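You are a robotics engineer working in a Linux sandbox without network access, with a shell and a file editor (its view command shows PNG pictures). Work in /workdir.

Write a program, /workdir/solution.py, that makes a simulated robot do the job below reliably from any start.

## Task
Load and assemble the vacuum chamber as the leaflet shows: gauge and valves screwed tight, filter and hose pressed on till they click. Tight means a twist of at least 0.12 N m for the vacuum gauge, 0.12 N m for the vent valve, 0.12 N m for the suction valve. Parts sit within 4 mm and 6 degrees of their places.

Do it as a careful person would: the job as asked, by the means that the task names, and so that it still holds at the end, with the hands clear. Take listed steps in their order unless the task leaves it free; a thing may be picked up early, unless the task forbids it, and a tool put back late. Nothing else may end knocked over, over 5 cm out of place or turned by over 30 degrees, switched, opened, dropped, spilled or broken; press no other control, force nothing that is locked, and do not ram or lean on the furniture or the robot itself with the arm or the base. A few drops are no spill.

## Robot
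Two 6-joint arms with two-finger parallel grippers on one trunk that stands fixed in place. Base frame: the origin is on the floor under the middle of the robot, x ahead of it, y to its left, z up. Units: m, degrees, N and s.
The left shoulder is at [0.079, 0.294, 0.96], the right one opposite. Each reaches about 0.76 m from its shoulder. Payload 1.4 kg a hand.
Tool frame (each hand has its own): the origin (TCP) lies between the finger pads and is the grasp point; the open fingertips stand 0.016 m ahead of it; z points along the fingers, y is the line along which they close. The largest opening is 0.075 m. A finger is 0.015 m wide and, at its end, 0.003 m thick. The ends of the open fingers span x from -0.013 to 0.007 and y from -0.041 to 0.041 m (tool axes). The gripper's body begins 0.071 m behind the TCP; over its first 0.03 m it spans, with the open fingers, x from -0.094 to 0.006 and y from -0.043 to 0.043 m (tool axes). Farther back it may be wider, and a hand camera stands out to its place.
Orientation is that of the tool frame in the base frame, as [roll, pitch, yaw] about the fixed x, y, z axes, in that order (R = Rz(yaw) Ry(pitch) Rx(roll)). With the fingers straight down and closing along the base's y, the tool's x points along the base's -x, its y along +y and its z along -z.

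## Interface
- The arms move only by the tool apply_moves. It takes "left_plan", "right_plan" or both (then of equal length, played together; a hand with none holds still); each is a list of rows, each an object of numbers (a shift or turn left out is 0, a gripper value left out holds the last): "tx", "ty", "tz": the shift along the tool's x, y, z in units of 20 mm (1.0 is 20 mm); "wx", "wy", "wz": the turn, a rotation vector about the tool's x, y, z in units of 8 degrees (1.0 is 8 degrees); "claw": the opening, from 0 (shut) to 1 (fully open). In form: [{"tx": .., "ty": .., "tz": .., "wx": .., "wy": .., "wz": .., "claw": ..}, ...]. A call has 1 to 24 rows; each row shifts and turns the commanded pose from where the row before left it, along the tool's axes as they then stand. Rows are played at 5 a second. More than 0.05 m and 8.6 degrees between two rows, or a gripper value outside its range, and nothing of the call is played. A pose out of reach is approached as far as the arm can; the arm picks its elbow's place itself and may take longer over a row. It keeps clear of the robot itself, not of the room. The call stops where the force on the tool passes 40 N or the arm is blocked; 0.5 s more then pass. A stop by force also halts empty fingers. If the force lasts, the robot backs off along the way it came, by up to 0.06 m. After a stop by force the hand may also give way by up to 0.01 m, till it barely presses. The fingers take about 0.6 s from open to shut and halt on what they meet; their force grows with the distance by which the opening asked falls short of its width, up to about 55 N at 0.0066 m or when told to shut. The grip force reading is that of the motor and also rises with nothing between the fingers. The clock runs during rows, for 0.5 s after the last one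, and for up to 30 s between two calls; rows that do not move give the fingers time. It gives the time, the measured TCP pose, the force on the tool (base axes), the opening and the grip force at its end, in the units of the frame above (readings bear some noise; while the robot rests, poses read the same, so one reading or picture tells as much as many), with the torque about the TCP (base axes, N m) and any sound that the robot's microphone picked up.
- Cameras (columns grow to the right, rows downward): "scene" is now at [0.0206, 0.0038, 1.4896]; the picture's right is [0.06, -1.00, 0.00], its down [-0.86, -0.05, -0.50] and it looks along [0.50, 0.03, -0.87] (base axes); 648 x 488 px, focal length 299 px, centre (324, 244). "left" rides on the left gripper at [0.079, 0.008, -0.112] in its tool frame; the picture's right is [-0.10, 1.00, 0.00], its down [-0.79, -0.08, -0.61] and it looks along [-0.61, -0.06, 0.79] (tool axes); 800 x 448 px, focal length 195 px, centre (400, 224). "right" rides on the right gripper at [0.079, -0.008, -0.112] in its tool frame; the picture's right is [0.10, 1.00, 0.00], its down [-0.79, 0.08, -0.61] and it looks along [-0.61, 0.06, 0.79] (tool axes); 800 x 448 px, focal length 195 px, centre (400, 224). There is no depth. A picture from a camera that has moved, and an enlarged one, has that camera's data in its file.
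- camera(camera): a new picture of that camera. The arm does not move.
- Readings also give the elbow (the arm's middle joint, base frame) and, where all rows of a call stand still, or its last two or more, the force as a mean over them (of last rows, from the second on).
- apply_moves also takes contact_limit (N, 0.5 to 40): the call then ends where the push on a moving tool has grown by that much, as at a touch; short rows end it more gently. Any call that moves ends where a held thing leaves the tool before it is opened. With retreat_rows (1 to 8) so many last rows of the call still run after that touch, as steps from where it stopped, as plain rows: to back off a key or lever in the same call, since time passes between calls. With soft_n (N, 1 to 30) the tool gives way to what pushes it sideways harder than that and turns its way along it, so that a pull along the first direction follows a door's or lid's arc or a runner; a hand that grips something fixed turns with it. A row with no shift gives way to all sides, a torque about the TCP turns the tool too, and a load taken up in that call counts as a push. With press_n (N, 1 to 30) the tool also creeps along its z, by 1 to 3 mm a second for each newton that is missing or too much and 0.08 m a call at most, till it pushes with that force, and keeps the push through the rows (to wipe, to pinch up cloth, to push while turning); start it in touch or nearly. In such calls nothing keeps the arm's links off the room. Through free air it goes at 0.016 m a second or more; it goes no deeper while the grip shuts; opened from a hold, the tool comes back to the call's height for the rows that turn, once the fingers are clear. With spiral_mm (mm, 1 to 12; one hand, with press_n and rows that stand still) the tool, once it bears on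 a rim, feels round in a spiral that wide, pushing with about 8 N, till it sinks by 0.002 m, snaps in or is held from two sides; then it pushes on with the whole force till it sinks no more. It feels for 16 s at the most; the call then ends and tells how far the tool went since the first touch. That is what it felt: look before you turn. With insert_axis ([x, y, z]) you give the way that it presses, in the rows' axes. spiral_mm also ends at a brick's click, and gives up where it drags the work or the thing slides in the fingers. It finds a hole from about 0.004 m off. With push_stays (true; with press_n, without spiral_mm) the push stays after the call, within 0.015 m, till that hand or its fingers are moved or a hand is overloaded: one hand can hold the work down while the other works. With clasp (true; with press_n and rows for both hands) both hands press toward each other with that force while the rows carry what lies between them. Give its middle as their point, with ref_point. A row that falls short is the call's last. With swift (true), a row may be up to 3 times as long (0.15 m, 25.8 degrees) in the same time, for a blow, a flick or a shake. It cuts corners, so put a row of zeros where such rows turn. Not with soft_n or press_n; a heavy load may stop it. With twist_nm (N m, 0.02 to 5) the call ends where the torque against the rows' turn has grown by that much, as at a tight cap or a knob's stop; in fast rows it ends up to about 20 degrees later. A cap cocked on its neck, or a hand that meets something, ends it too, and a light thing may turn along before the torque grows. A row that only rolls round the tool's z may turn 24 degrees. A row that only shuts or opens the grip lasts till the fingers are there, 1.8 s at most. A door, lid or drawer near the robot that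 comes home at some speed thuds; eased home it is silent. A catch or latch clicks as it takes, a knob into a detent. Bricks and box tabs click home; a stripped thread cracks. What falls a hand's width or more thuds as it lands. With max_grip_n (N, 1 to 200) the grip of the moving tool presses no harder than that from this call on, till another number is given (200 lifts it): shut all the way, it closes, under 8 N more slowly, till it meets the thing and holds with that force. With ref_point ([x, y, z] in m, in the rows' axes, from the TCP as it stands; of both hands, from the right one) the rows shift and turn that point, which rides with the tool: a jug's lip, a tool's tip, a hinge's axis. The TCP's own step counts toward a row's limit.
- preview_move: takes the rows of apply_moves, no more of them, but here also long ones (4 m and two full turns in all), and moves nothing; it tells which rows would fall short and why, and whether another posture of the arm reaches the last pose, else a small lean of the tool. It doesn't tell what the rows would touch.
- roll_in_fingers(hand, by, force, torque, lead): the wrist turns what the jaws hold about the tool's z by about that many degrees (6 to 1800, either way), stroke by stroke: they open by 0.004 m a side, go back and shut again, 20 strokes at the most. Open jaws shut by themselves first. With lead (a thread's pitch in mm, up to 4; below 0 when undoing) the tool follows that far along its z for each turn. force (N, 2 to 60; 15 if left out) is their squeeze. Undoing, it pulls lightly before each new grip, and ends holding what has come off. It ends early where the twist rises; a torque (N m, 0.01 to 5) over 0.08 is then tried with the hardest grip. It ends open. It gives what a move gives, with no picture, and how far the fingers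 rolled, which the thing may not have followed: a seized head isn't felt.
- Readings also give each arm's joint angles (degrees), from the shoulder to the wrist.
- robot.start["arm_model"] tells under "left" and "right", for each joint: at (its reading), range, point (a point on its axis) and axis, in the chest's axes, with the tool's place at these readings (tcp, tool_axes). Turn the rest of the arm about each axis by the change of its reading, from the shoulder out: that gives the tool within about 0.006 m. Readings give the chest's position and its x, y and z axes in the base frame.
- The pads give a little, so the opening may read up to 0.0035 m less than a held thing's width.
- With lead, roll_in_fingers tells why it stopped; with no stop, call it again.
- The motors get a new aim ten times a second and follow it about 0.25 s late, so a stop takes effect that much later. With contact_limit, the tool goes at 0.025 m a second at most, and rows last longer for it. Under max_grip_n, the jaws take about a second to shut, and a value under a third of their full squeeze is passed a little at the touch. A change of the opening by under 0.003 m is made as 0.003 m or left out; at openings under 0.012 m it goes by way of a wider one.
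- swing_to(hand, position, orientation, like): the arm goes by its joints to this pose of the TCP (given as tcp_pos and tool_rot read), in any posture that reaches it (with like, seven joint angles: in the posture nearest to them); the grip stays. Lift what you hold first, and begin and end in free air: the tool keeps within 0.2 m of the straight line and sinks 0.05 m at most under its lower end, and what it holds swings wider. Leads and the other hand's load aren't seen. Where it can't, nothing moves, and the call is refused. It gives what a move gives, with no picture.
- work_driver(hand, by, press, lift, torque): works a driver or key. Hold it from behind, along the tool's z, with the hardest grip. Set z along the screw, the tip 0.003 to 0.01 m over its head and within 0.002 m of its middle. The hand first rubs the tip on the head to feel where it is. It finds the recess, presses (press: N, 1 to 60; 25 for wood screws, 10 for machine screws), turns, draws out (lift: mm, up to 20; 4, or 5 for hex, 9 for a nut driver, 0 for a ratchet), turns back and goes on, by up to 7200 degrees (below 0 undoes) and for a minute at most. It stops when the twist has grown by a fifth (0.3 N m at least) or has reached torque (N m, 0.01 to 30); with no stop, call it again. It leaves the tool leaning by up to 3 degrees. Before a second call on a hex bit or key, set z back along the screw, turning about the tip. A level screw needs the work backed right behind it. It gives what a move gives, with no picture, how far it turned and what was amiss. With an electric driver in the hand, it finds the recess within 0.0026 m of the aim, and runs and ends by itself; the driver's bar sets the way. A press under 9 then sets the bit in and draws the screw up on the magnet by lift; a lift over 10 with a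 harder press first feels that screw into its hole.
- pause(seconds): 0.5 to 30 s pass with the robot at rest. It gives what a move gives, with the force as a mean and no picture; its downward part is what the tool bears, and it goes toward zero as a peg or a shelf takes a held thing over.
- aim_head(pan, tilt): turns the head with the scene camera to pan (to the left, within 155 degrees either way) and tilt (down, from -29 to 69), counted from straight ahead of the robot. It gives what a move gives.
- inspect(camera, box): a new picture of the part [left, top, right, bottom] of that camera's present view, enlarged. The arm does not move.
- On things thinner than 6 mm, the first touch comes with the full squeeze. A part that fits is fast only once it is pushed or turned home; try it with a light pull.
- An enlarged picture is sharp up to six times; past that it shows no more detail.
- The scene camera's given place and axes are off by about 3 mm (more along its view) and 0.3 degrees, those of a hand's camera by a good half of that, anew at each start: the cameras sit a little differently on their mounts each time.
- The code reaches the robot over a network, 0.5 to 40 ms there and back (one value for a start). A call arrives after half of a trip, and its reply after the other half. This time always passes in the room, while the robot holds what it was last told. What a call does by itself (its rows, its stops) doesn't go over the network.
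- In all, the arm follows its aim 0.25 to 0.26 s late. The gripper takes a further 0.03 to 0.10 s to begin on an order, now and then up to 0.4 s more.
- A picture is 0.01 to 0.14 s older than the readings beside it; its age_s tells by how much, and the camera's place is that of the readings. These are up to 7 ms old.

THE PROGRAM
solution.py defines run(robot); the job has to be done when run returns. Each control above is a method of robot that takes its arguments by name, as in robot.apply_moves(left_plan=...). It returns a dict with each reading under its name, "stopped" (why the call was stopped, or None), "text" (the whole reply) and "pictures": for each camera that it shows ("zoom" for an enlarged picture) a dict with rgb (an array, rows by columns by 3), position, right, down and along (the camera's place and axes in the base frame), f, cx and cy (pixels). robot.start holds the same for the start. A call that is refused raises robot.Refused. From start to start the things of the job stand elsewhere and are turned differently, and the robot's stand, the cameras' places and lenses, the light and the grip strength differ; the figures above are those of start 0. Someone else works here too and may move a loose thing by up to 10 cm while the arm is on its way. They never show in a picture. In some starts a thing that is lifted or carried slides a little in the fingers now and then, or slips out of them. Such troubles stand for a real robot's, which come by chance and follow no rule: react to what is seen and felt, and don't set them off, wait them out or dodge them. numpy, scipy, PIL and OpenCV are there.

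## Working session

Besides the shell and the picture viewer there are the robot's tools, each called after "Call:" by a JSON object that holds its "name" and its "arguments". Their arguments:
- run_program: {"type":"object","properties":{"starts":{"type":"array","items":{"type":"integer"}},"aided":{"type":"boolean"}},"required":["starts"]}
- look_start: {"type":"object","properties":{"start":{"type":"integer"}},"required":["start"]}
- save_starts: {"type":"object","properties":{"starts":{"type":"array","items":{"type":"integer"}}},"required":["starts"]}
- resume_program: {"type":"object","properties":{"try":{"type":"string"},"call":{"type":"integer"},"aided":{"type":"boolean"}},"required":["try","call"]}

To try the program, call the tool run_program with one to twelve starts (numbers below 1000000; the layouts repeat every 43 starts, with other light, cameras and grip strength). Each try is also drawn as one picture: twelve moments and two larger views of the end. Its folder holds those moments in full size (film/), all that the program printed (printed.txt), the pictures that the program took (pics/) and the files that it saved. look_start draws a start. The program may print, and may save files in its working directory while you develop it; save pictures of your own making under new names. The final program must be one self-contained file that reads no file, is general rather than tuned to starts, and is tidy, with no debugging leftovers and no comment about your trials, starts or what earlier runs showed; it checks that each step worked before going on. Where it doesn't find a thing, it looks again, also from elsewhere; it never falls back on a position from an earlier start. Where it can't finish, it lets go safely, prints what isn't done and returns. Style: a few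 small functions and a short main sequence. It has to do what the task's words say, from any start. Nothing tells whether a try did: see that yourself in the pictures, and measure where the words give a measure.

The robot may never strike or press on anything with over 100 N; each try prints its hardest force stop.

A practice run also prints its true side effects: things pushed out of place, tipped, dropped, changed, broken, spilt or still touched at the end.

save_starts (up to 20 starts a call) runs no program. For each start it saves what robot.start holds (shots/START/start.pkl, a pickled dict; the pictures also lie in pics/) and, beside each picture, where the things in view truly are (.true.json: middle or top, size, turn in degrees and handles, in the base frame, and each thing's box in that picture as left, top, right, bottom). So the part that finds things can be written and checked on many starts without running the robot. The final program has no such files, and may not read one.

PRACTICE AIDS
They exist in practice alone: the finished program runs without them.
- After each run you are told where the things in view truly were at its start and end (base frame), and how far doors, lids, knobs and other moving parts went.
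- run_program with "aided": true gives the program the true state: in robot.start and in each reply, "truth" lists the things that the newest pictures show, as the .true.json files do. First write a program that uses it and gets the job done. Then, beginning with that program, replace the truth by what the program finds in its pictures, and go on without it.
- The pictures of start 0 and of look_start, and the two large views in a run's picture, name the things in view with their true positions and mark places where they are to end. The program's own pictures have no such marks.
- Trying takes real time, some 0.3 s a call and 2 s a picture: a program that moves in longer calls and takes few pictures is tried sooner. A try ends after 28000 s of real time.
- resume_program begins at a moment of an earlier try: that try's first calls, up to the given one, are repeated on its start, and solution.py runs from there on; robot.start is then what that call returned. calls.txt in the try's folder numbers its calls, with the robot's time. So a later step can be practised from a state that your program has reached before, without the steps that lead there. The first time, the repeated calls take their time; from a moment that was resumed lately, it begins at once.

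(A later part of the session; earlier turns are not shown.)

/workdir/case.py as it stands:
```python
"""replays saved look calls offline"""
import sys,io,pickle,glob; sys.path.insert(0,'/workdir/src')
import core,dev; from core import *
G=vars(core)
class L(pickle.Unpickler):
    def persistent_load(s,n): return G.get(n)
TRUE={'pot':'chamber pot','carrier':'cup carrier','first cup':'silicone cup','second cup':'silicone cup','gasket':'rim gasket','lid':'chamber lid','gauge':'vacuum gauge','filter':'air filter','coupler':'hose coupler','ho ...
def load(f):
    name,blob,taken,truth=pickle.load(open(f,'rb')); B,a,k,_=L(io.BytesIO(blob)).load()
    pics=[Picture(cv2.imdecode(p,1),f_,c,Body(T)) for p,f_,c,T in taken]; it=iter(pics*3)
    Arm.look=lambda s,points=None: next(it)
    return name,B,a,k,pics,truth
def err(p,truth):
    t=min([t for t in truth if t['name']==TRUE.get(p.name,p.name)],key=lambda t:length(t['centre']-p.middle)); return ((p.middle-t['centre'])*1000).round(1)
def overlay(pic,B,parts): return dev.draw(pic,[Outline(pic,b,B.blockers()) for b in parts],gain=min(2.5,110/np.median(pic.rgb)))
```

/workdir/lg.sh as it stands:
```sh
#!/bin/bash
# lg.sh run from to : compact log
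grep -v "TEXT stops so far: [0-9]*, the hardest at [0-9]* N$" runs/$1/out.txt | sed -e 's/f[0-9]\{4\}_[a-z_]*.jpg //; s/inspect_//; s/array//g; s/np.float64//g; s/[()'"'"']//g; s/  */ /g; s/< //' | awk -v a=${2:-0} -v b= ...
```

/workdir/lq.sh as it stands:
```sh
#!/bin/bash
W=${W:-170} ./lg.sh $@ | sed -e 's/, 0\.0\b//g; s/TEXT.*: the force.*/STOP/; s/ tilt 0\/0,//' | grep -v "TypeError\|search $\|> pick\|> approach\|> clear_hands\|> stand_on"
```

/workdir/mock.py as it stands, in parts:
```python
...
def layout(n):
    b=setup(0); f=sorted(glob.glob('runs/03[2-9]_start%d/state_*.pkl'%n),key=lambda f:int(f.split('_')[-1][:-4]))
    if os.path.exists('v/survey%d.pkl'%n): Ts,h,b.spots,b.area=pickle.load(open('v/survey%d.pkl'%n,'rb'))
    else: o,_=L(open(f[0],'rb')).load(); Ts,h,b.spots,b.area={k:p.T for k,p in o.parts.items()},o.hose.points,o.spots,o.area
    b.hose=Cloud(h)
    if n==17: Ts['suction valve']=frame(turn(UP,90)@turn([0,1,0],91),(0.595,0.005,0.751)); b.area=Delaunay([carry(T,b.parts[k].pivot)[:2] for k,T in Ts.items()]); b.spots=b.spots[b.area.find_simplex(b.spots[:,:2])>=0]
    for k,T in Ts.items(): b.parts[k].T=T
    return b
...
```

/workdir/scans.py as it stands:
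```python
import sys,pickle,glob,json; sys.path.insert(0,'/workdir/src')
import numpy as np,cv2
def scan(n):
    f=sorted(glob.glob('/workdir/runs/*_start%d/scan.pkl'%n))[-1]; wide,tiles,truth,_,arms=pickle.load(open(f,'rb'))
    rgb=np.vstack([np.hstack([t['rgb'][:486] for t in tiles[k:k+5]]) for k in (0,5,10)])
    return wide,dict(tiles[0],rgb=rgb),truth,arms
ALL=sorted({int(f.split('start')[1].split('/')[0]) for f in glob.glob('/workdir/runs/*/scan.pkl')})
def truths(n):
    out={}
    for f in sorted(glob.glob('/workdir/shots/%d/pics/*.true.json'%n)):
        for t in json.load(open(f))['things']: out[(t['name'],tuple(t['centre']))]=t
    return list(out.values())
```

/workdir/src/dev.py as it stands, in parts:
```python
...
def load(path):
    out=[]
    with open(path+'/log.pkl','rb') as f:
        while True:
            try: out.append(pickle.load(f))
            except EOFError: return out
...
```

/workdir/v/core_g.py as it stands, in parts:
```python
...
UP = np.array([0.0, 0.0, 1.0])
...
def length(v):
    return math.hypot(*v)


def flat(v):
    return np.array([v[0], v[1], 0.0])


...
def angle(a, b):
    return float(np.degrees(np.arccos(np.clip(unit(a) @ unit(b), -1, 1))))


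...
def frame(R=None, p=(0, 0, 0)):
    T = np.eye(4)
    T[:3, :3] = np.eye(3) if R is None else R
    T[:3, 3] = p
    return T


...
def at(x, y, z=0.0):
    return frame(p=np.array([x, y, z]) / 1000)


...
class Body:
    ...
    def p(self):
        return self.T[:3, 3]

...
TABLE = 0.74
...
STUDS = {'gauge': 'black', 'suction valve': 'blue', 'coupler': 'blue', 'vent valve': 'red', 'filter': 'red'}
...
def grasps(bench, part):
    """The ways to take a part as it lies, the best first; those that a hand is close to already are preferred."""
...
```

View /workdir/v/m.jpg

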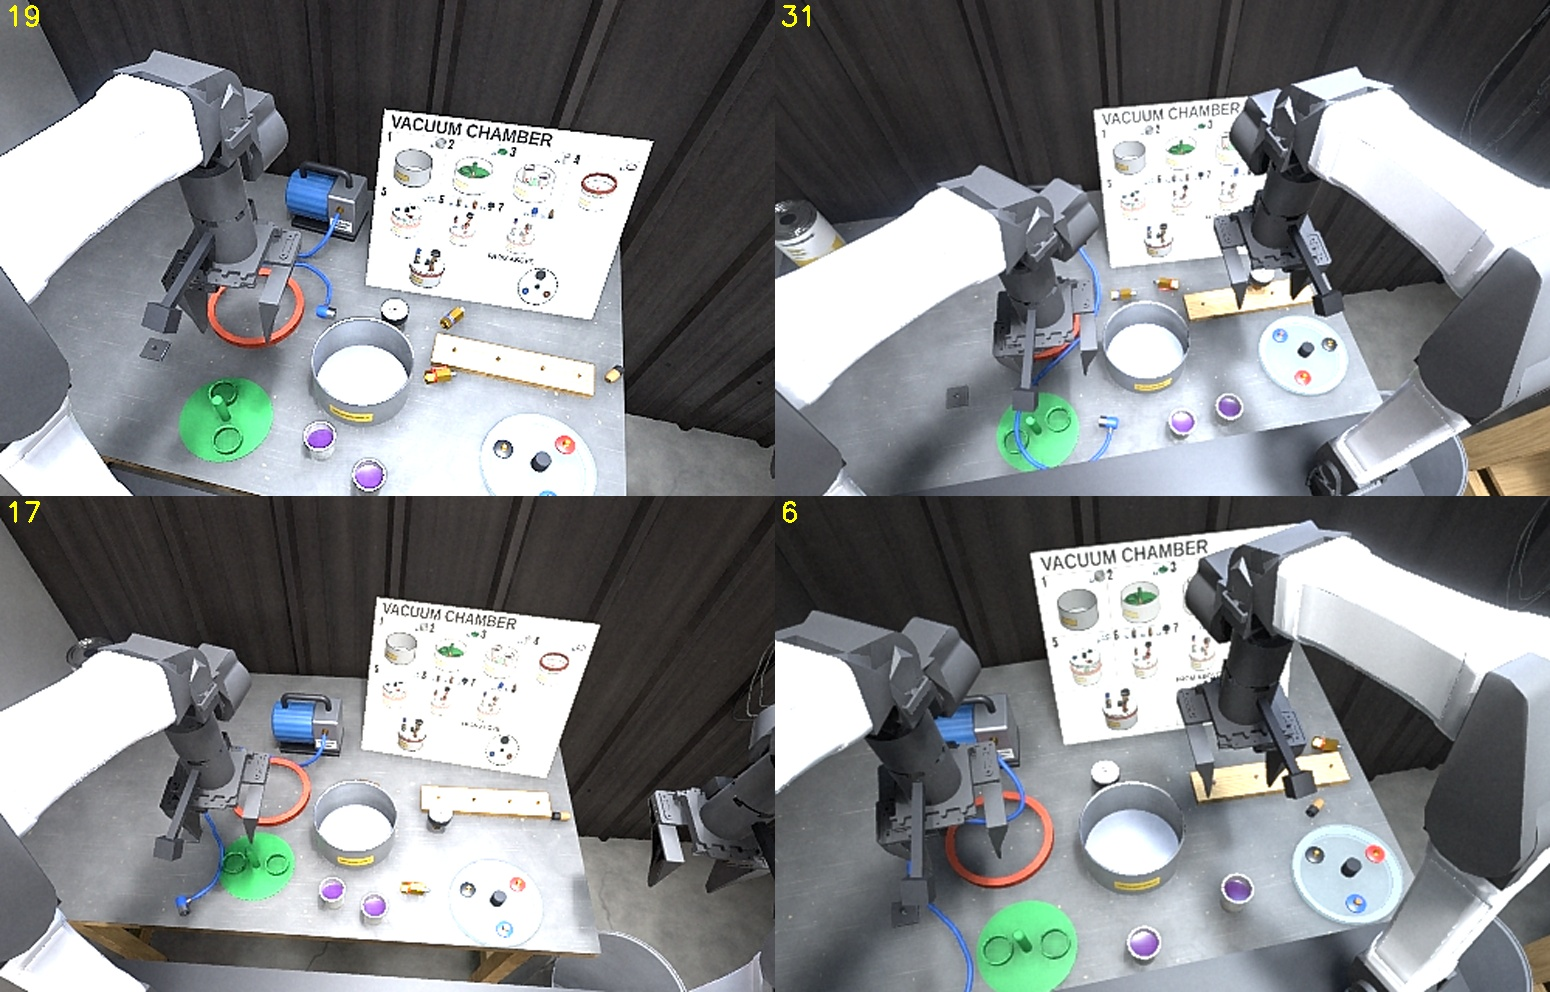

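```bash
cd /workdir && cat mock.py; cat v/bench_g.txt
```

```text
"""dry run of the whole job with ideal arms, on surveyed layouts"""
from d1 import *; import core, traceback, glob, io, os
G=vars(core); out=[]; clock=[0.0]; VERB=os.environ.get('V')
def say(x):
    out.append(x)
    if VERB: print('%5d'%clock[0],x,flush=True)
def txt(arm,T): return '%s%+.0f'%(arm.hand[0],np.degrees(np.arctan2(-T[2,0],-T[2,2])))
def play(self,aims,opening=None,**o):
    poses=between([self.aim,*aims],0.045,8.3); clock[0]+=0.2*(len(poses)-1)+0.5*(1+(len(poses)-2)//24)
    q=solve_arm(self.hand,poses[-1])
    if q is None: raise Trouble('MOCK reach')
    self.aim=self.read=poses[-1]; self.q=q; self.reply={'text':''}
    if opening is not None:
        self.width=opening
        if opening==0:
            clock[0]+=1; p=min([p for p in B.known() if p.holds and p.T is not None],key=lambda p:min(abs(length(carry(inv(p.T),self.tool[:3,3])-[0,0,h[1]/1000])-h[0]/1000)+(p.base is not None and p.name=='gasket') for h in p.holds))
            self.width=(p.holds[0][2]/1000 if p.level or abs(self.tool[:3,1]@p.axis)<0.7 else 2*p.pivot[2])-0.001
def aim_for(self,q,drive=0,press=0):
    if press>17 and self.load: self.load.clicked=True
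    return chain(self.hand,np.clip(q,*JOINT_RANGE.T))[0]
Arm.play=play; Arm.aim_for=aim_for; Arm.look=lambda *a:None
def load_(b,a): a.load.T=a.tool@a.held
def part_(b,a,p):
    if not p.level and p.hull[:,2].min()<TABLE+0.02 and 100<angle(p.axis,UP)<110:
        T=p.T; p.T=lying_at(p,p.middle,turn(np.cross(UP,p.axis),p.rests[0]-angle(p.axis,UP))@T[:3,:3])
def sits_(b,a,p,base,off,*k): p.T=base.T@off; return True
_wind=wind
def wind_(arm,start,sweep,loose):
    g,s=_wind(arm,start,sweep,loose); return g,0.86*1080-loose+g>1040
def survey_(b):
    park(b); b.parts['lid'].base and setattr(b,'spots',SP)
def stop(b,p,m):
    if under_hose(b,p.p,p.corners[:,0].max()-0.004)>=10:
        say('HOSE'); m(b,p)
        if p.name=='carrier': b.hose=Cloud([])
G.update(inspect_load=load_,inspect_part=part_,inspect_chamber=lambda *a:0,sits=sits_,wind=wind_,survey=survey_,spin_to_fit=lambda *a:0,uncover=stop)
def wrap_(name,f):
    old=G[name]
    def g(*a,**k):
        f(*a,**k); return old(*a,**k)
    G[name]=g
wrap_('pick',lambda b,g,*a:say(txt(g.arm,g.part.T@g.pose)))
wrap_('lay_down',lambda b,a,goal:say(('^' if goal[2,2]>0.9 else '_')+(str(goal[:3,3].round(2)) if VERB else '')))
wrap_('move_roughly',lambda b,g,goal,*a:say('rough %s %s open %.0f to %s'%(txt(g.arm,g.part.T@g.pose),(g.part.T@g.pose)[:3,3].round(2),1000*g.opening,(goal@g.pose)[:3,3].round(2))))
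wrap_('line_up',lambda b,a,base,o:say('>'+txt(a,base.T@o@inv(a.held))[1:]))
wrap_('true_up',lambda b,lid:setattr(lid,'T',yawed(lid.T,-4)) if len(lid.solids)>24 else 0)
class L(pickle.Unpickler):
    def persistent_load(s,n): return G.get(n)
def layout(n):
    b=setup(0); f=sorted(glob.glob('runs/03[2-9]_start%d/state_*.pkl'%n),key=lambda f:int(f.split('_')[-1][:-4]))
    if os.path.exists('v/survey%d.pkl'%n): Ts,h,b.spots,b.area=pickle.load(open('v/survey%d.pkl'%n,'rb'))
    else: o,_=L(open(f[0],'rb')).load(); Ts,h,b.spots,b.area={k:p.T for k,p in o.parts.items()},o.hose.points,o.spots,o.area
    b.hose=Cloud(h)
    if n==17: Ts['suction valve']=frame(turn(UP,90)@turn([0,1,0],91),(0.595,0.005,0.751)); b.area=Delaunay([carry(T,b.parts[k].pivot)[:2] for k,T in Ts.items()]); b.spots=b.spots[b.area.find_simplex(b.spots[:,:2])>=0]
    for k,T in Ts.items(): b.parts[k].T=T
    return b
if __name__=='__main__':
  for n in map(int,sys.argv[1:]):
    B=b=layout(n); del out[:]; clock[0]=0; t0=time.time()
    g=np.array([(x,y,TABLE) for x in np.arange(0.2,0.7,0.036) for y in np.arange(-0.5,0.6,0.036)]); SP=g[(b.area.find_simplex(g[:,None,:2]+ring_points(0.02,0,4)[:,:2])>=0).all(1)]
    for step,names in STAGES:
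        if step is screw_on: survey_(b)
        for name in names:
            if os.environ.get('UPTO') and name==os.environ['UPTO']: break
            p=b.parts[name]; say('|'+name[:4])
            if p.T is None: say('UNSEEN'); p.T=frame(p=(0.3,-0.3,TABLE))
            try:
                p.score=b.parts['pot'].score=1
                try: attempt(b,step,p)
                except OutOfReach: say('SHIFTED'); b.hose=Cloud([]) if name=='coupler' else b.hose; attempt(b,step,p)
            except Trouble as e:
                say('FAIL(%s: %s)'%('/'.join(f.name for f in traceback.extract_tb(e.__traceback__)[1:] if f.name not in('g','stop')),e))
                for a in b.arms: a.load=None
                try: clear_hands(b)
                except Trouble as e: say('FAIL2(%s)'%e)
                if step in (screw_on,press_on) and p.T is not None: p.T=b.parts['lid'].T@stud_of(p,20.7 if step is screw_on else 61.4); b.parts['lid'].absorb(p)
        if os.environ.get('UPTO') in names: break
    print(n,'%.0fs/%.0fs'%(time.time()-t0,clock[0]),' '.join(out),flush=True)
```

```bash
cd /workdir && cat > la.py <<'EOF'
import mock; from mock import *
def lay(n):
    b=layout(n); mock.B=b; g=b.parts['gauge']; pot=b.parts['pot']
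    if n==19: g.T=frame(p=flat(pot.p)+[0.134,-0.025,TABLE])
    return b
def close(b):
    pot=b.parts['pot']
    for k in ('carrier','first cup','second cup'): b.parts[k].T=None
    b.parts['gasket'].T=pot.T@at(0,0,74.5); b.parts['lid'].T=pot.T@at(0,0,83)
if __name__=='__main__':
  for n in map(int,sys.argv[1:]):
    b=lay(n); pot=b.parts['pot']; names=[k for k in STUDS if b.parts[k].T is not None and length(flat(b.parts[k].middle-pot.p))<0.17]; row={k:[] for k in names}
    for stage in (0,1):
        if stage: close(b)
        for k in names:
            g=grasps(b,b.parts[k]); row[k].append('%d/%.1f'%(len(g),g[0].cost if g else 99))
    print(n,'pot',pot.p[:2].round(2),' '.join('%s %s t%.0f %s;'%(k[:4],((b.parts[k].middle-pot.p)[:2]*1000).round(),angle(b.parts[k].axis,UP),' '.join(v)) for k,v in row.items()),flush=True)
EOF
timeout 550 python la.py $(seq 0 31) 2>&1 | tail -34; cat v/bench_g.txt
```

```text
0 pot [0.44 0.02] 
1 pot [0.5  0.02] 
2 pot [ 0.36 -0.07] suct [150.  -9.] t91 27/1.8 3/2.7;
3 pot [0.38 0.02] vent [144.   5.] t94 14/2.8 0/99.0;
Traceback (most recent call last):
  File "/workdir/la.py", line 12, in <module>
    b=lay(n); pot=b.parts['pot']; names=[k for k in STUDS if b.parts[k].T is not None and length(flat(b.parts[k].middle-pot.p))<0.17]; row={k:[] for k in names}
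  File "/workdir/la.py", line 3, in lay
    b=layout(n); mock.B=b; g=b.parts['gauge']; pot=b.parts['pot']
  File "/workdir/mock.py", line 52, in layout
    else: o,_=L(open(f[0],'rb')).load(); Ts,h,b.spots,b.area={k:p.T for k,p in o.parts.items()},o.hose.points,o.spots,o.area
                     ~^^^
IndexError: list index out of range
```

```bash
cd /workdir && ls v/survey*.pkl | tr '\n' ' '; ls runs | awk -F_ '{print $1}' | uniq -c | tr '\n' ' '; cat d1.py; python - <<'EOF'
import json,glob
t=json.load(open(glob.glob('/workdir/shots/19/pics/*scene*.true.json')[0]))
for x in (t if isinstance(t,list) else t['things']): print(x)
EOF
```

```text
v/survey0.pkl v/survey1.pkl v/survey10.pkl v/survey11.pkl v/survey12.pkl v/survey15.pkl v/survey16.pkl v/survey18.pkl v/survey2.pkl v/survey3.pkl v/survey5.pkl v/survey6.pkl v/survey7.pkl v/survey9.pkl       1 001       1 003       1 005       3 006       1 007       2 008       1 009       1 010       1 011       1 012       1 013       1 014       1 015       1 016       1 017       1 018       1 019       1 020       1 021       1 022       1 023       2 024      12 025       6 026       1 027       1 028       1 029       3 030       1 031      12 032       1 033       8 034       9 035       1 036 from scans import *; from core import *; import time,dev
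TRUE={'pot':'chamber pot','carrier':'cup carrier','first cup':'silicone cup','second cup':'silicone cup','gasket':'rim gasket','lid':'chamber lid','gauge':'vacuum gauge','filter':'air filter','coupler':'hose coupler','holder':'fittings holder','pump':'vacuum pump'}
class Replay:
    def __init__(s,n):
        s.wide,s.big,_,s.arms=scan_(n); s.start=pickle.load(open('shots/%d/start.pkl'%n,'rb'))
        s.full=cv2.resize(s.wide['rgb'],None,fx=6,fy=6,interpolation=cv2.INTER_CUBIC).astype(np.float32)
        for i in range(3):
            for j in range(5):
                t=s.big['rgb'][486*i:486*i+486,648*j:648*j+648]; w=s.full[648+486*i:648+486*i+486,324+648*j:324+648*j+648]; w[:]=t*np.median(w)/np.median(t)
    def camera(s,camera): return {'pictures':{'scene':s.wide}}
    def aim_head(s,**k): pass
    def inspect(s,camera,box):
        l,t,r,b=box; k=648/(r-l); rgb=cv2.resize(s.full[6*t:6*b,6*l:6*r],(648,488),interpolation=cv2.INTER_AREA).clip(0,255).astype(np.uint8)
        return {'pictures':{'zoom':dict(s.wide,rgb=rgb,f=s.wide['f']*k,cx=(324-l)*k,cy=(244-t)*k)}}
import scans; scan_=scans.scan
def setup(n):
    r=Replay(n); b=Bench(r); b.head=None
    for a,(q,read) in zip(b.arms,r.arms): a.q,a.read,a.aim=q,read,read
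    return b
def dist(n,part,T):
    c=carry(T,part.pivot); L=[length(flat(c-t['centre'])) for t in truths(n) if t['name']==TRUE.get(part.name,part.name)]
    return round(1000*min(L)) if L else -1
if __name__=='__main__':
  for n in map(int,sys.argv[1:]):
    b=setup(n); pic=scan(b.robot,'scene'); t0=time.time(); search(b,pic)
    print(n,'%.0fs'%(time.time()-t0),' '.join('%s %s'%(p.name[:4],'%.2f(%d)'%(p.score,dist(n,p,p.T)) if p.T is not None else '---') for p in b.parts.values()),flush=True)
{'name': 'chamber pot', 'centre': [0.425, 0.115, 0.782], 'size': [0.16, 0.16, 0.085], 'yaw': -90.0, 'tilt': 0, 'foot_top_z': [0.74, 0.825], 'box': [291, 215, 357, 286]}
{'name': 'cup carrier', 'centre': [0.311, 0.314, 0.774], 'size': [0.15, 0.15, 0.068], 'yaw': -154.0, 'tilt': 0, 'foot_top_z': [0.74, 0.808], 'box': [206, 254, 266, 308]}
{'name': 'silicone cup', 'centre': [0.296, 0.148, 0.769], 'size': [0.043, 0.043, 0.058], 'yaw': -117.0, 'tilt': 0, 'foot_top_z': [0.74, 0.798], 'box': [286, 282, 306, 308]}
{'name': 'silicone cup', 'centre': [0.256, 0.063, 0.769], 'size': [0.043, 0.043, 0.058], 'yaw': -165.0, 'tilt': 0, 'foot_top_z': [0.74, 0.798], 'box': [318, 306, 339, 332]}
{'name': 'rim gasket', 'centre': [0.534, 0.344, 0.747], 'size': [0.173, 0.173, 0.015], 'yaw': -93.0, 'tilt': 0, 'foot_top_z': [0.74, 0.755], 'box': [224, 183, 286, 235]}
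{'name': 'chamber lid', 'centre': [0.347, -0.179, 0.76], 'size': [0.172, 0.172, 0.041], 'yaw': -12.0, 'tilt': 0, 'foot_top_z': [0.74, 0.781], 'box': [400, 277, 475, 348]}
{'name': 'vacuum gauge', 'centre': [0.559, 0.09, 0.764], 'size': [0.048, 0.048, 0.048], 'yaw': 27.0, 'tilt': 0, 'foot_top_z': [0.74, 0.788], 'box': [336, 203, 354, 222]}
{'name': 'vent valve', 'centre': [0.47, -0.01, 0.752], 'size': [0.024, 0.026, 0.054], 'yaw': -155.0, 'tilt': 91, 'foot_top_z': [0.734, 0.769], 'box': [364, 246, 385, 258]}
{'name': 'suction valve', 'centre': [0.598, -0.012, 0.75], 'size': [0.024, 0.026, 0.054], 'yaw': 56.0, 'tilt': 91, 'foot_top_z': [0.733, 0.767], 'box': [374, 208, 390, 223]}
{'name': 'air filter', 'centre': [0.543, -0.295, 0.749], 'size': [0.018, 0.018, 0.034], 'yaw': 145.0, 'tilt': 92, 'foot_top_z': [0.739, 0.758], 'box': [480, 245, 493, 257]}
{'name': 'hose coupler', 'centre': [0.55, 0.214, 0.751], 'size': [0.022, 0.022, 0.033], 'yaw': -21.0, 'tilt': 90, 'foot_top_z': [0.74, 0.762], 'box': [294, 206, 307, 217]}
{'name': 'fittings holder', 'centre': [0.52, -0.125, 0.752], 'size': [0.27, 0.06, 0.024], 'yaw': -90.0, 'tilt': 0, 'foot_top_z': [0.74, 0.764], 'box': [368, 225, 473, 267]}
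```

```bash
cd /workdir && cat v/bench_g.txt; W=190 ./lq.sh 035_start31 0 270 | grep -v "^\[[0-9 s]*\] *\(chamber\|wind\|load\|part\|sits\)" | cut -c1-170 | head -50; ls runs/035_start31/pics | grep scene.png | tr '\n' ' '; cat c8.py c9.py
```

```text
[12 8s] search filter 0.31 none
[12 8s] survey carr 4 gask 4 pump ? leaf 13 firs 3 seco 2 lid 2 pot 4 hold 2 gaug 13 suct 6 vent 4 filt ? coup 9
[21 56s] calibrate left [ 0.4, 0.1, -0.5, -0.4, 0.7, 4.3], [ 0.4, -3.1, 2.2]
[30 75s] calibrate right [ 1. , 0.1, -0.1, -2.6, 3.8, 0.5], [ 0.9, -3.6, 2.3]
[30 75s] STATE 30 carrier
[30 75s] > lift_hose_off carrier
[30 75s] > move_roughly
[33 97s] STOP
[35 103s] TROUBLE in move_roughly the fingers missed the hose
[35 103s] TROUBLE in lift_hose_off the fingers missed the hose
[48 111s] search filter 0.30 [ 12.8 -228.2 15.6] tilt 110/92
[48 111s] survey carr 4 gask 4 pump ? leaf 13 firs 2 seco 2 lid 2 pot 4 hold 2 gaug 13 suct 5 vent 4 filt 228 coup 9
[48 111s] STATE 48 carrier
[48 111s] > lift_hose_off carrier
[48 111s] > move_roughly
[69 173s] search filter 0.30 [ 13. -228.8 15.6] tilt 110/92
[69 173s] survey carr 5 gask 4 pump ? leaf 13 firs 3 seco 2 lid 2 pot 4 hold 2 gaug 13 suct 5 vent 4 filt 229 coup 7
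[69 173s] > lift_hose_off carrier
[69 173s] > move_roughly
[92 242s] search filter 0.31 [ 13.5 -229.6 15.5] tilt 110/92
[92 242s] survey carr 6 gask 4 pump ? leaf 13 firs 3 seco 2 lid 2 pot 4 hold 2 gaug 13 suct 5 vent 4 filt 229 coup 9
[92 242s] > lift_hose_off carrier
[92 242s] > move_roughly
[112 298s] search filter 0.31 [ 13.6 -229.7 15.5] tilt 110/92
[112 298s] search coupler 0.26 [191.4 -58.1 -2.4] tilt 83/90
[112 298s] survey carr 5 gask 4 pump ? leaf 13 firs 3 seco 2 lid 2 pot 4 hold 2 gaug 13 suct 5 vent 4 filt 230 coup 200
[115 337s] approach carrier right [242. 230. 803.] pitch 30 yaw 98 cost 0.5 open 39 hold [ 0. 0. 57.] -> right [373. -88. 803.] pitch 30 yaw 60
[122 351s] > line_up right pot
[137 384s] TEXT stopped in row 12 right hand: the held thing left the tool; the commanded pose is now the measured one
[151 393s] search carrier 0.43 [ 26.7 -14.8 0.7] tilt 0/0
[151 393s] search filter 0.31 [388.1 823.2 4.6] tilt 118/92
[151 393s] survey carr 30 gask 4 pump ? leaf 13 firs 3 seco 2 lid 2 pot 3 hold 2 gaug 13 suct 5 vent 4 filt 910 coup 11
[151 393s] STATE 151 carrier
[156 437s] approach carrier right [374. -87. 801.] pitch 10 yaw -1 cost 0.4 open 39 hold [ 0. 0. 57.] -> right [372. -87. 803.] pitch 10 yaw 0
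[162 447s] > line_up right pot
[181 485s] DONE carrier
[181 485s] STATE 181 first cup
[183 501s] approach first cup right [ 214. -122. 810.] pitch -10 yaw 15 cost 1.8 open 70 hold [ 0.7 0.2 68.9] -> right [ 375. -128. 818.] pitch -10 yaw 106
[190 527s] > line_up right carrier
[216 573s] DONE first cup
[216 573s] STATE 216 second cup
[218 585s] TROUBLE in part the second cup is not where it was
[218 585s] TROUBLE in approach the second cup is not where it was
[231 593s] search filter 0.31 [ 12.4 -227.7 15.7] tilt 111/92
[231 593s] survey gask 4 pump ? leaf 14 seco 3 lid 2 pot 3 hold 2 gaug 13 suct 5 vent 4 filt 228 coup 11
[231 593s] STATE 231 second cup
[236 646s] approach second cup left [ 257. -149. 792.] pitch 10 yaw -105 cost 0.9 open 67 hold [ 0. 0. 50.] -> left [374. -46. 800.] pitch 10 yaw -84
[243 670s] > line_up left carrier
[262 697s] DONE second cup
000_scene.png 005_scene.png 050_scene.png 074_scene.png 100_scene.png 122_scene.png 164_scene.png 250_scene.png 294_scene.png 303_scene.png 312_scene.png 321_scene.png 330_scene.png 339_scene.png from case import *
import time,os
class Rb:
    def __init__(s,P): s.P=list(P)
    def camera(s,camera): return {'pictures':{'scene':s.P.pop(0)}}
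    def inspect(s,camera,box): return {'pictures':{'zoom':s.P.pop(0)}}
def scans(run):
    for f in sorted(glob.glob('runs/%s/state_*.pkl'%run),key=lambda f:int(f.split('_')[-1][:-4])):
        n=int(f.split('_')[-1][:-4]); calls=open('runs/%s/calls.txt'%run).read().split('\n')
        k=n
        while 'inspect' in calls[k-1]: k-=1
        if n-k>5: yield f,k,n
if __name__=='__main__':
  print(os.listdir('runs/034_start20/pics')[:5],len(os.listdir('runs/034_start20/pics')))
  print(list(scans('034_start20')))
from c8 import *
for run in sys.argv[1:]:
  m=0
  for f,k,n in scans(run):
    B,tag=L(open(f,'rb')).load(); lid,gasket,pot=B.parts['lid'],B.parts['gasket'],B.parts['pot']
    if lid.base is None: continue
    m+=1
    if m>3: break
    P=dev.pics('runs/'+run,n,k); pic=scan(Rb(P),'scene'); tr={t['name']:t for t in P[0]['truth']}
    locate(pic,[lid],[],lid.p[2]); out=[]
    for T in (gasket.T,frame(p=lid.p-0.0085*UP)):
        g=Body(T,gasket.solids); fit([pic],[g],{g:spread(0.3,0,4,1)},reaches=(5,2.5,1.5)); out.append('%.2f %s'%(agreement(pic,g),((lid.p-g.p)*1000).round()))
    g=Body(frame(p=lid.p-0.0085*UP),gasket.solids)
    print(run[4:],n,'lid %.2f'%lid.score,out,'under %.2f'%agreement(pic,g),'tilt %.1f'%angle(lid.axis,UP),'true',((np.array(tr['chamber lid']['centre'])-tr['rim gasket']['centre'])*1000).round(),flush=True)
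```

```bash
cd /workdir && python - <<'EOF'
import cv2,numpy as np
ims=[]
for n in ('005','074','100','122','250','294'):
    im=cv2.imread('runs/035_start31/pics/%s_scene.png'%n)[120:340,150:400]; im=cv2.resize(im,None,fx=2.1,fy=2.1,interpolation=cv2.INTER_CUBIC); cv2.putText(im,n,(5,25),0,0.9,(0,255,255),2); ims.append(im)
cv2.imwrite('v/m.jpg',np.vstack([np.hstack(ims[:3]),np.hstack(ims[3:])]))
EOF
cat v/bench_g.txt
```

```text
(no output)
```

View /workdir/v/m.jpg

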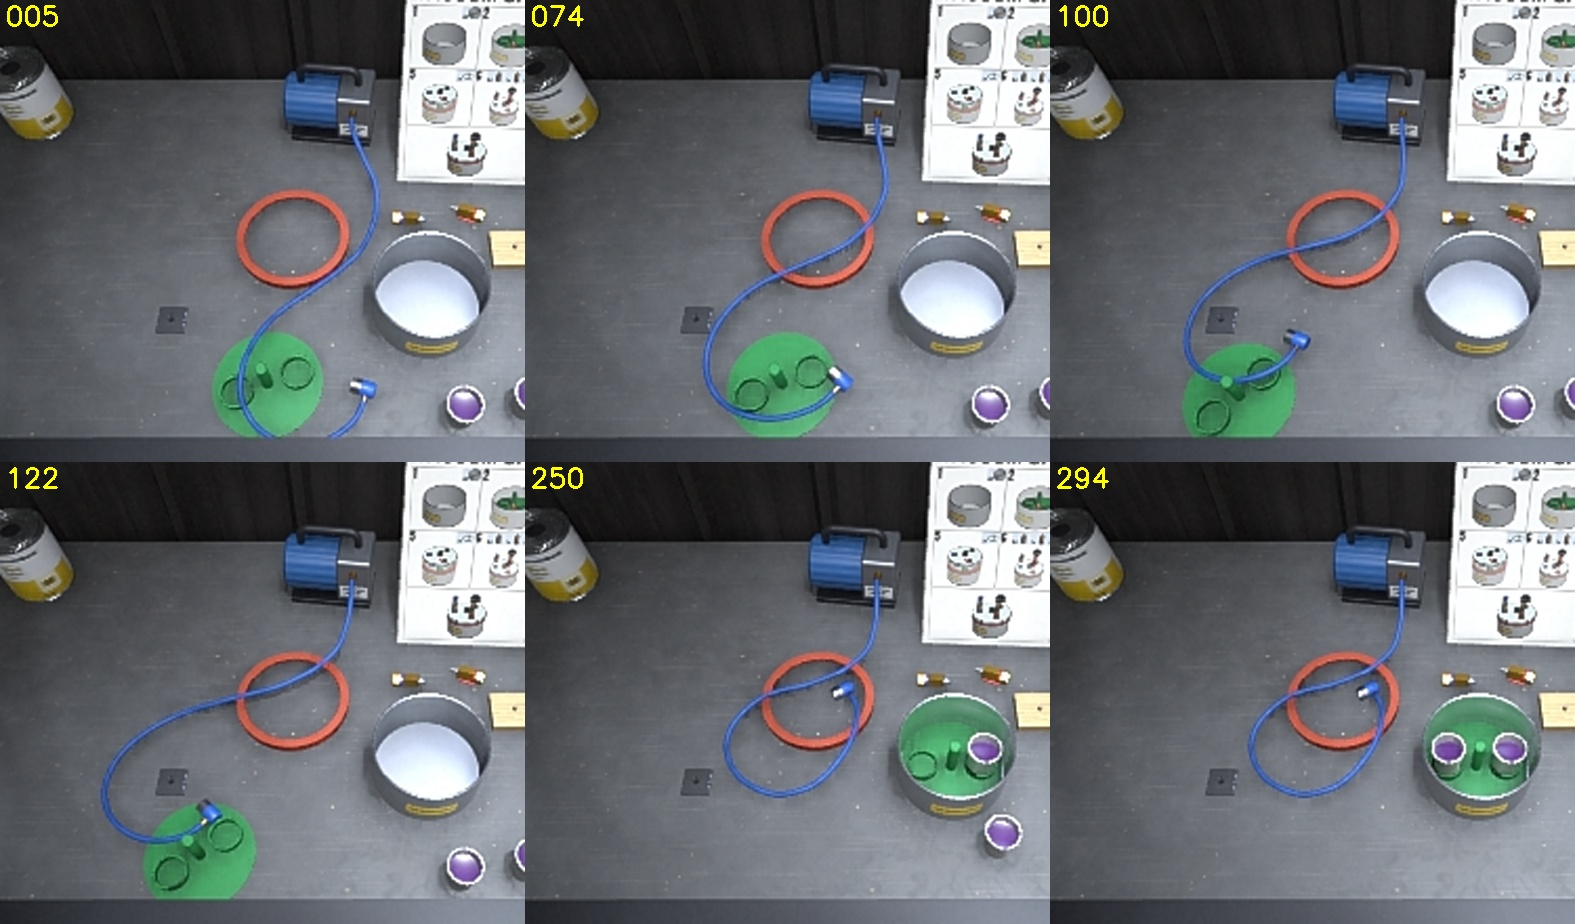

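```bash
cd /workdir && for i in $(seq 56); do pgrep -f bench1.py >/dev/null || break; sleep 10; done; cat v/bench_g.txt
```

```text
(no output)
```

```bash
cd /workdir && cat v/bench_g.txt; for r in "035_start10 925 1030" "034_start25 690 730" "034_start25 850 880" "034_start5 860 885" "034_start14 730 760" "034_start7 805 830"; do echo == $r; W=170 ./lq.sh $r | grep "press\|click\|snap\|TROUBLE\|DONE\|approach\|STOP\|TEXT" | cut -c1-150; done
```

```text
coupler   -90 n 31 tilt err 0.4/1.1 >3.5: 0 rel med [-1.   6.8 -1.3] p90 dev [3.9 1.1 1.7] lat p90 8.6
coupler   -55 n  6 tilt err 1.2/1.7 >3.5: 0 rel med [ 1.3  5.5 -0.9] p90 dev [0.7 0.8 1.4] lat p90 6.0
coupler    35 n  4 tilt err 1.1/1.5 >3.5: 0 rel med [ 8.1 -0.9 -0.5] p90 dev [1.2 0.6 0.6] lat p90 9.3
filter    -90 n 10 tilt err 0.8/1.8 >3.5: 0 rel med [-0.1  0.3 -1.2] p90 dev [0.5 1.1 3.2] lat p90 1.0
filter    -55 n 24 tilt err 0.5/1.0 >3.5: 0 rel med [-0.9  0.  -3.1] p90 dev [0.8 0.9 2.5] lat p90 1.6
gauge     -90 n 13 tilt err 0.6/0.7 >3.5: 0 rel med [-0.3 -0.1 -1.3] p90 dev [0.7 0.9 1.3] lat p90 1.0
gauge     -55 n 17 tilt err 0.5/1.1 >3.5: 0 rel med [ 0.   0.1 -1.2] p90 dev [0.9 0.9 1.4] lat p90 1.3
gauge     -15 n 42 tilt err 0.4/0.7 >3.5: 0 rel med [ 0.7 -0.2 -0.4] p90 dev [0.9 0.6 0.8] lat p90 1.3
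gauge      35 n  7 tilt err 0.5/1.0 >3.5: 0 rel med [ 0.9 -1.1 -0.5] p90 dev [1.  0.9 0.8] lat p90 2.3
suction   -90 n 11 tilt err 0.6/0.8 >3.5: 0 rel med [-0.3  0.3 -0.9] p90 dev [1.  1.1 2.3] lat p90 1.9
suction   -55 n 69 tilt err 0.4/1.1 >3.5: 0 rel med [ 0.3  0.1 -1.8] p90 dev [0.9 1.  2.1] lat p90 1.3
suction   -15 n 10 tilt err 0.4/0.9 >3.5: 0 rel med [ 1.6  0.2 -2.1] p90 dev [1.1 0.6 1.3] lat p90 2.8
suction    35 n  4 tilt err 0.7/1.7 >3.5: 0 rel med [ 2.3 -0.7 -0.2] p90 dev [1.  0.4 0.1] lat p90 3.2
vent val  -90 n 23 tilt err 0.3/1.1 >3.5: 0 rel med [-0.3  0.2 -1.2] p90 dev [1.3 0.9 1.4] lat p90 1.7
vent val  -55 n 52 tilt err 0.5/1.1 >3.5: 0 rel med [-0.3  0.3 -1.7] p90 dev [1.  1.2 1.4] lat p90 1.6
not ok 27 tilt>3.5 ['32:14 0829', '32:14 0882', '35:2 0773_'] cpu 2.49
== 035_start10 925 1030
[927 1738s] press 3 off [0. 1.2 1.5] deg 0.9 F [-2.2, -0.4, 5.8] w 16.7 None
[928 1739s] press 7 off [-0. 0.3 -0.3] deg 0.5 F [0.6, 0.1, 9.1] w 16.7 None
[929 1739s] TEXT heard: snap
[929 1739s] press 11 off [-0.6 -0.2 -1.7] deg 0.7 F [-2.8, 1.2, 15.1] w 16.7 None
[932 1744s] DONE filter
[936 1756s] approach coupler left [254. 343. 758.] pitch 29 yaw -78 cost 2.5 open 46 hold [-0.1 -7.8 11. ] -> left [336. -40. 902.] pitch -60 yaw 57
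[958 1797s] press 3 off [-0.3 0.9 1.5] deg 0.6 F [-3.4, 1.7, 4.4] w 20.5 None
[959 1797s] press 7 off [-0. 1.8 -1.4] deg 1.0 F [-0.8, 1.0, 10.2] w 20.5 None
[960 1798s] press 11 off [-1.4 0.8 -2.5] deg 0.8 F [4.4, -1.1, 14.3] w 20.9 None
[961 1799s] press 15 off [-0.7 2.3 -5. ] deg 1.1 F [0.5, -2.0, 20.6] w 20.9 None
[962 1800s] press 19 off [-3.2 1.9 -6.7] deg 1.8 F [5.8, -3.0, 23.1] w 20.9 None
[963 1801s] press 23 off [-2.4 3.3 -9.5] deg 1.9 F [2.6, -2.8, 29.4] w 20.9 None
[964 1803s] TEXT stops so far: 1 | stopped in row 3 left hand: the arm was blocked hand on something outside; the commanded pose is now the measured o
[965 1803s] TEXT stops so far: 1
[965 1803s] press 27 off [-0.3 0.6 3.4] deg 2.9 F [-1.0, 0.2, -0.2] w 20.5 stopped in row 3 left hand: the arm was blocked hand on something outside; 
[966 1804s] TEXT stops so far: 1
[967 1805s] TEXT stops so far: 1
[968 1807s] TEXT stops so far: 1
[969 1814s] TEXT heard: thud | stops so far: 1
[970 1814s] TROUBLE in part the coupler is not where it was
[970 1814s] TROUBLE in approach the coupler is not where it was
[970 1814s] TROUBLE in take_hold the coupler is not where it was
[971 1821s] TEXT stops so far: 1
[972 1822s] TEXT stops so far: 1
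[982 1850s] TEXT stops so far: 1
[983 1852s] TEXT stops so far: 1
[984 1852s] approach coupler left [284. -78. 862.] pitch 19 yaw 27 cost 2.2 open 46 hold [-5.8 -8. 13.6] -> left [338. -42. 909.] pitch -70 yaw 51
[985 1860s] TEXT stops so far: 1
[986 1863s] TEXT stops so far: 1
[988 1866s] TEXT stops so far: 1
[989 1867s] TEXT stops so far: 1
[990 1868s] TEXT stops so far: 1
[992 1873s] TEXT stops so far: 1
[995 1878s] TEXT stops so far: 1
[996 1881s] TEXT stops so far: 1
[999 1886s] TEXT stops so far: 1
[1000 1889s] TEXT stops so far: 1
[1003 1893s] TEXT stops so far: 1
[1004 1894s] TEXT stops so far: 1
[1005 1894s] TEXT stops so far: 1
[1008 1896s] TEXT stops so far: 1
[1008 1896s] press 3 off [-0.8 0.4 0.2] deg 0.4 F [-3.8, 1.1, 5.3] w 20.9 None
[1009 1897s] TEXT stops so far: 1
[1009 1897s] press 7 off [-0.1 1.1 -1.8] deg 0.7 F [1.0, -0.1, 9.5] w 20.9 None
[1010 1898s] TEXT stops so far: 1
[1010 1898s] press 11 off [-1.7 0.3 -3.4] deg 1.3 F [3.7, -1.0, 14.9] w 20.9 None
[1011 1898s] TEXT stops so far: 1
[1011 1898s] press 15 off [-1.8 1.2 -4.9] deg 1.5 F [3.1, -1.5, 19.1] w 20.9 None
[1012 1899s] TEXT heard: snap | stops so far: 1
[1012 1899s] press 19 off [-2.7 2.3 -8.6] deg 1.5 F [1.6, -3.1, 23.2] w 20.9 None
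[1013 1901s] TEXT stops so far: 1
== 034_start25 690 730
[711 1301s] press 2.0 off [-0. 0.5 2.9] deg 0.7 F [-1.6, -1.0, 4.8] w 20.8 None
[712 1302s] press 6.0 off [-0.3 0.2 0.5] deg 0.2 F [-4.7, 1.3, 11.1] w 20.8 None
[713 1303s] press 10.0 off [-0.4 -0. -0.9] deg 0.1 F [-5.9, 1.3, 16.5] w 20.8 None
[714 1304s] press 14.0 off [-1.1 0.3 -2.1] deg 0.3 F [-4.2, 1.2, 19.0] w 20.8 None
[719 1313s] TROUBLE in part the coupler is not where it was
[719 1313s] TROUBLE in approach the coupler is not where it was
[719 1313s] TROUBLE in take_hold the coupler is not where it was
== 034_start25 850 880
[864 1623s] press 2.0 off [-0.2 -0.3 1.7] deg 0.6 F [-2.7, -2.0, 2.5] w 20.3 None
[865 1624s] press 6.0 off [-1.6 -0. -0.9] deg 0.3 F [-0.9, -1.9, 11.0] w 20.3 None
[866 1625s] press 10.0 off [ 0.5 -2. -3.4] deg 0.3 F [-2.8, -3.3, 17.2] w 20.3 None
[867 1627s] TEXT heard: snap | stops so far: 1 | stopped in row 2 right hand: the arm was blocked; the commanded pose is now the measured one
[868 1627s] TEXT stops so far: 1
[868 1627s] press 14.0 off [0.1 0.7 1.1] deg 1.6 F [-1.5, -1.0, -0.3] w 20.3 stopped in row 2 right hand: the arm was blocked; the commanded pose is n
[869 1628s] TEXT stops so far: 1
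[870 1629s] TEXT stops so far: 1
[871 1631s] TEXT stops so far: 1
[872 1631s] DONE coupler
[873 1636s] TEXT stops so far: 1
[874 1638s] TEXT stops so far: 1
== 034_start5 860 885
[881 1641s] press 2.0 off [-0.8 -0.1 0.5] deg 0.8 F [-0.8, 1.8, 3.6] w 20.7 None
[882 1642s] press 6.0 off [ 0.2 0.6 -1.3] deg 0.4 F [-0.9, -2.5, 7.8] w 20.7 None
[883 1643s] press 10.0 off [-0.8 0.7 -2.9] deg 0.3 F [-0.4, -1.9, 13.8] w 20.7 None
[884 1644s] press 14.0 off [-0.5 1.6 -3.9] deg 0.4 F [-0.7, 1.6, 17.6] w 20.7 None
== 034_start14 730 760
[740 1393s] press 2.0 off [ 0.3 -0.1 1.8] deg 0.4 F [-0.5, 2.4, 4.7] w 20.7 None
[741 1393s] press 6.0 off [-0.3 -0. 0.1] deg 0.8 F [0.6, -1.5, 7.8] w 20.7 None
[742 1394s] press 10.0 off [-1.3 0.1 -1.1] deg 0.7 F [2.0, 0.2, 13.7] w 20.7 None
[743 1395s] press 14.0 off [-1.7 0.2 -2. ] deg 1.1 F [1.7, 1.6, 16.6] w 20.7 None
[750 1411s] approach ? ValueErrormatmul: Input operand 0 does not have enough dim
[758 1429s] press 2 off [ 0.2 0.8 -1.4] deg 0.7 F [-4.0, 2.8, 1.7] w 20.7 None
[759 1429s] press 6 off [-0.3 0.4 -1.8] deg 0.7 F [2.2, -0.9, 8.5] w 20.7 None
[760 1430s] press 10 off [-0.5 0.6 -2.5] deg 0.8 F [1.1, -1.5, 13.3] w 20.7 None
== 034_start7 805 830
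[820 1505s] press 2.0 off [0.8 0.1 0.8] deg 0.6 F [-1.5, -0.6, 6.0] w 20.7 None
[821 1506s] press 6.0 off [ 0.6 -1.3 -0.8] deg 0.5 F [-0.1, 1.0, 6.2] w 20.7 None
[822 1506s] press 10.0 off [ 0.4 -1.2 -2.2] deg 0.8 F [-0.3, 0.9, 11.5] w 20.7 None
[823 1507s] press 14.0 off [ 0.3 -0.9 -3.7] deg 0.9 F [-0.7, 0.7, 17.5] w 20.7 None
```

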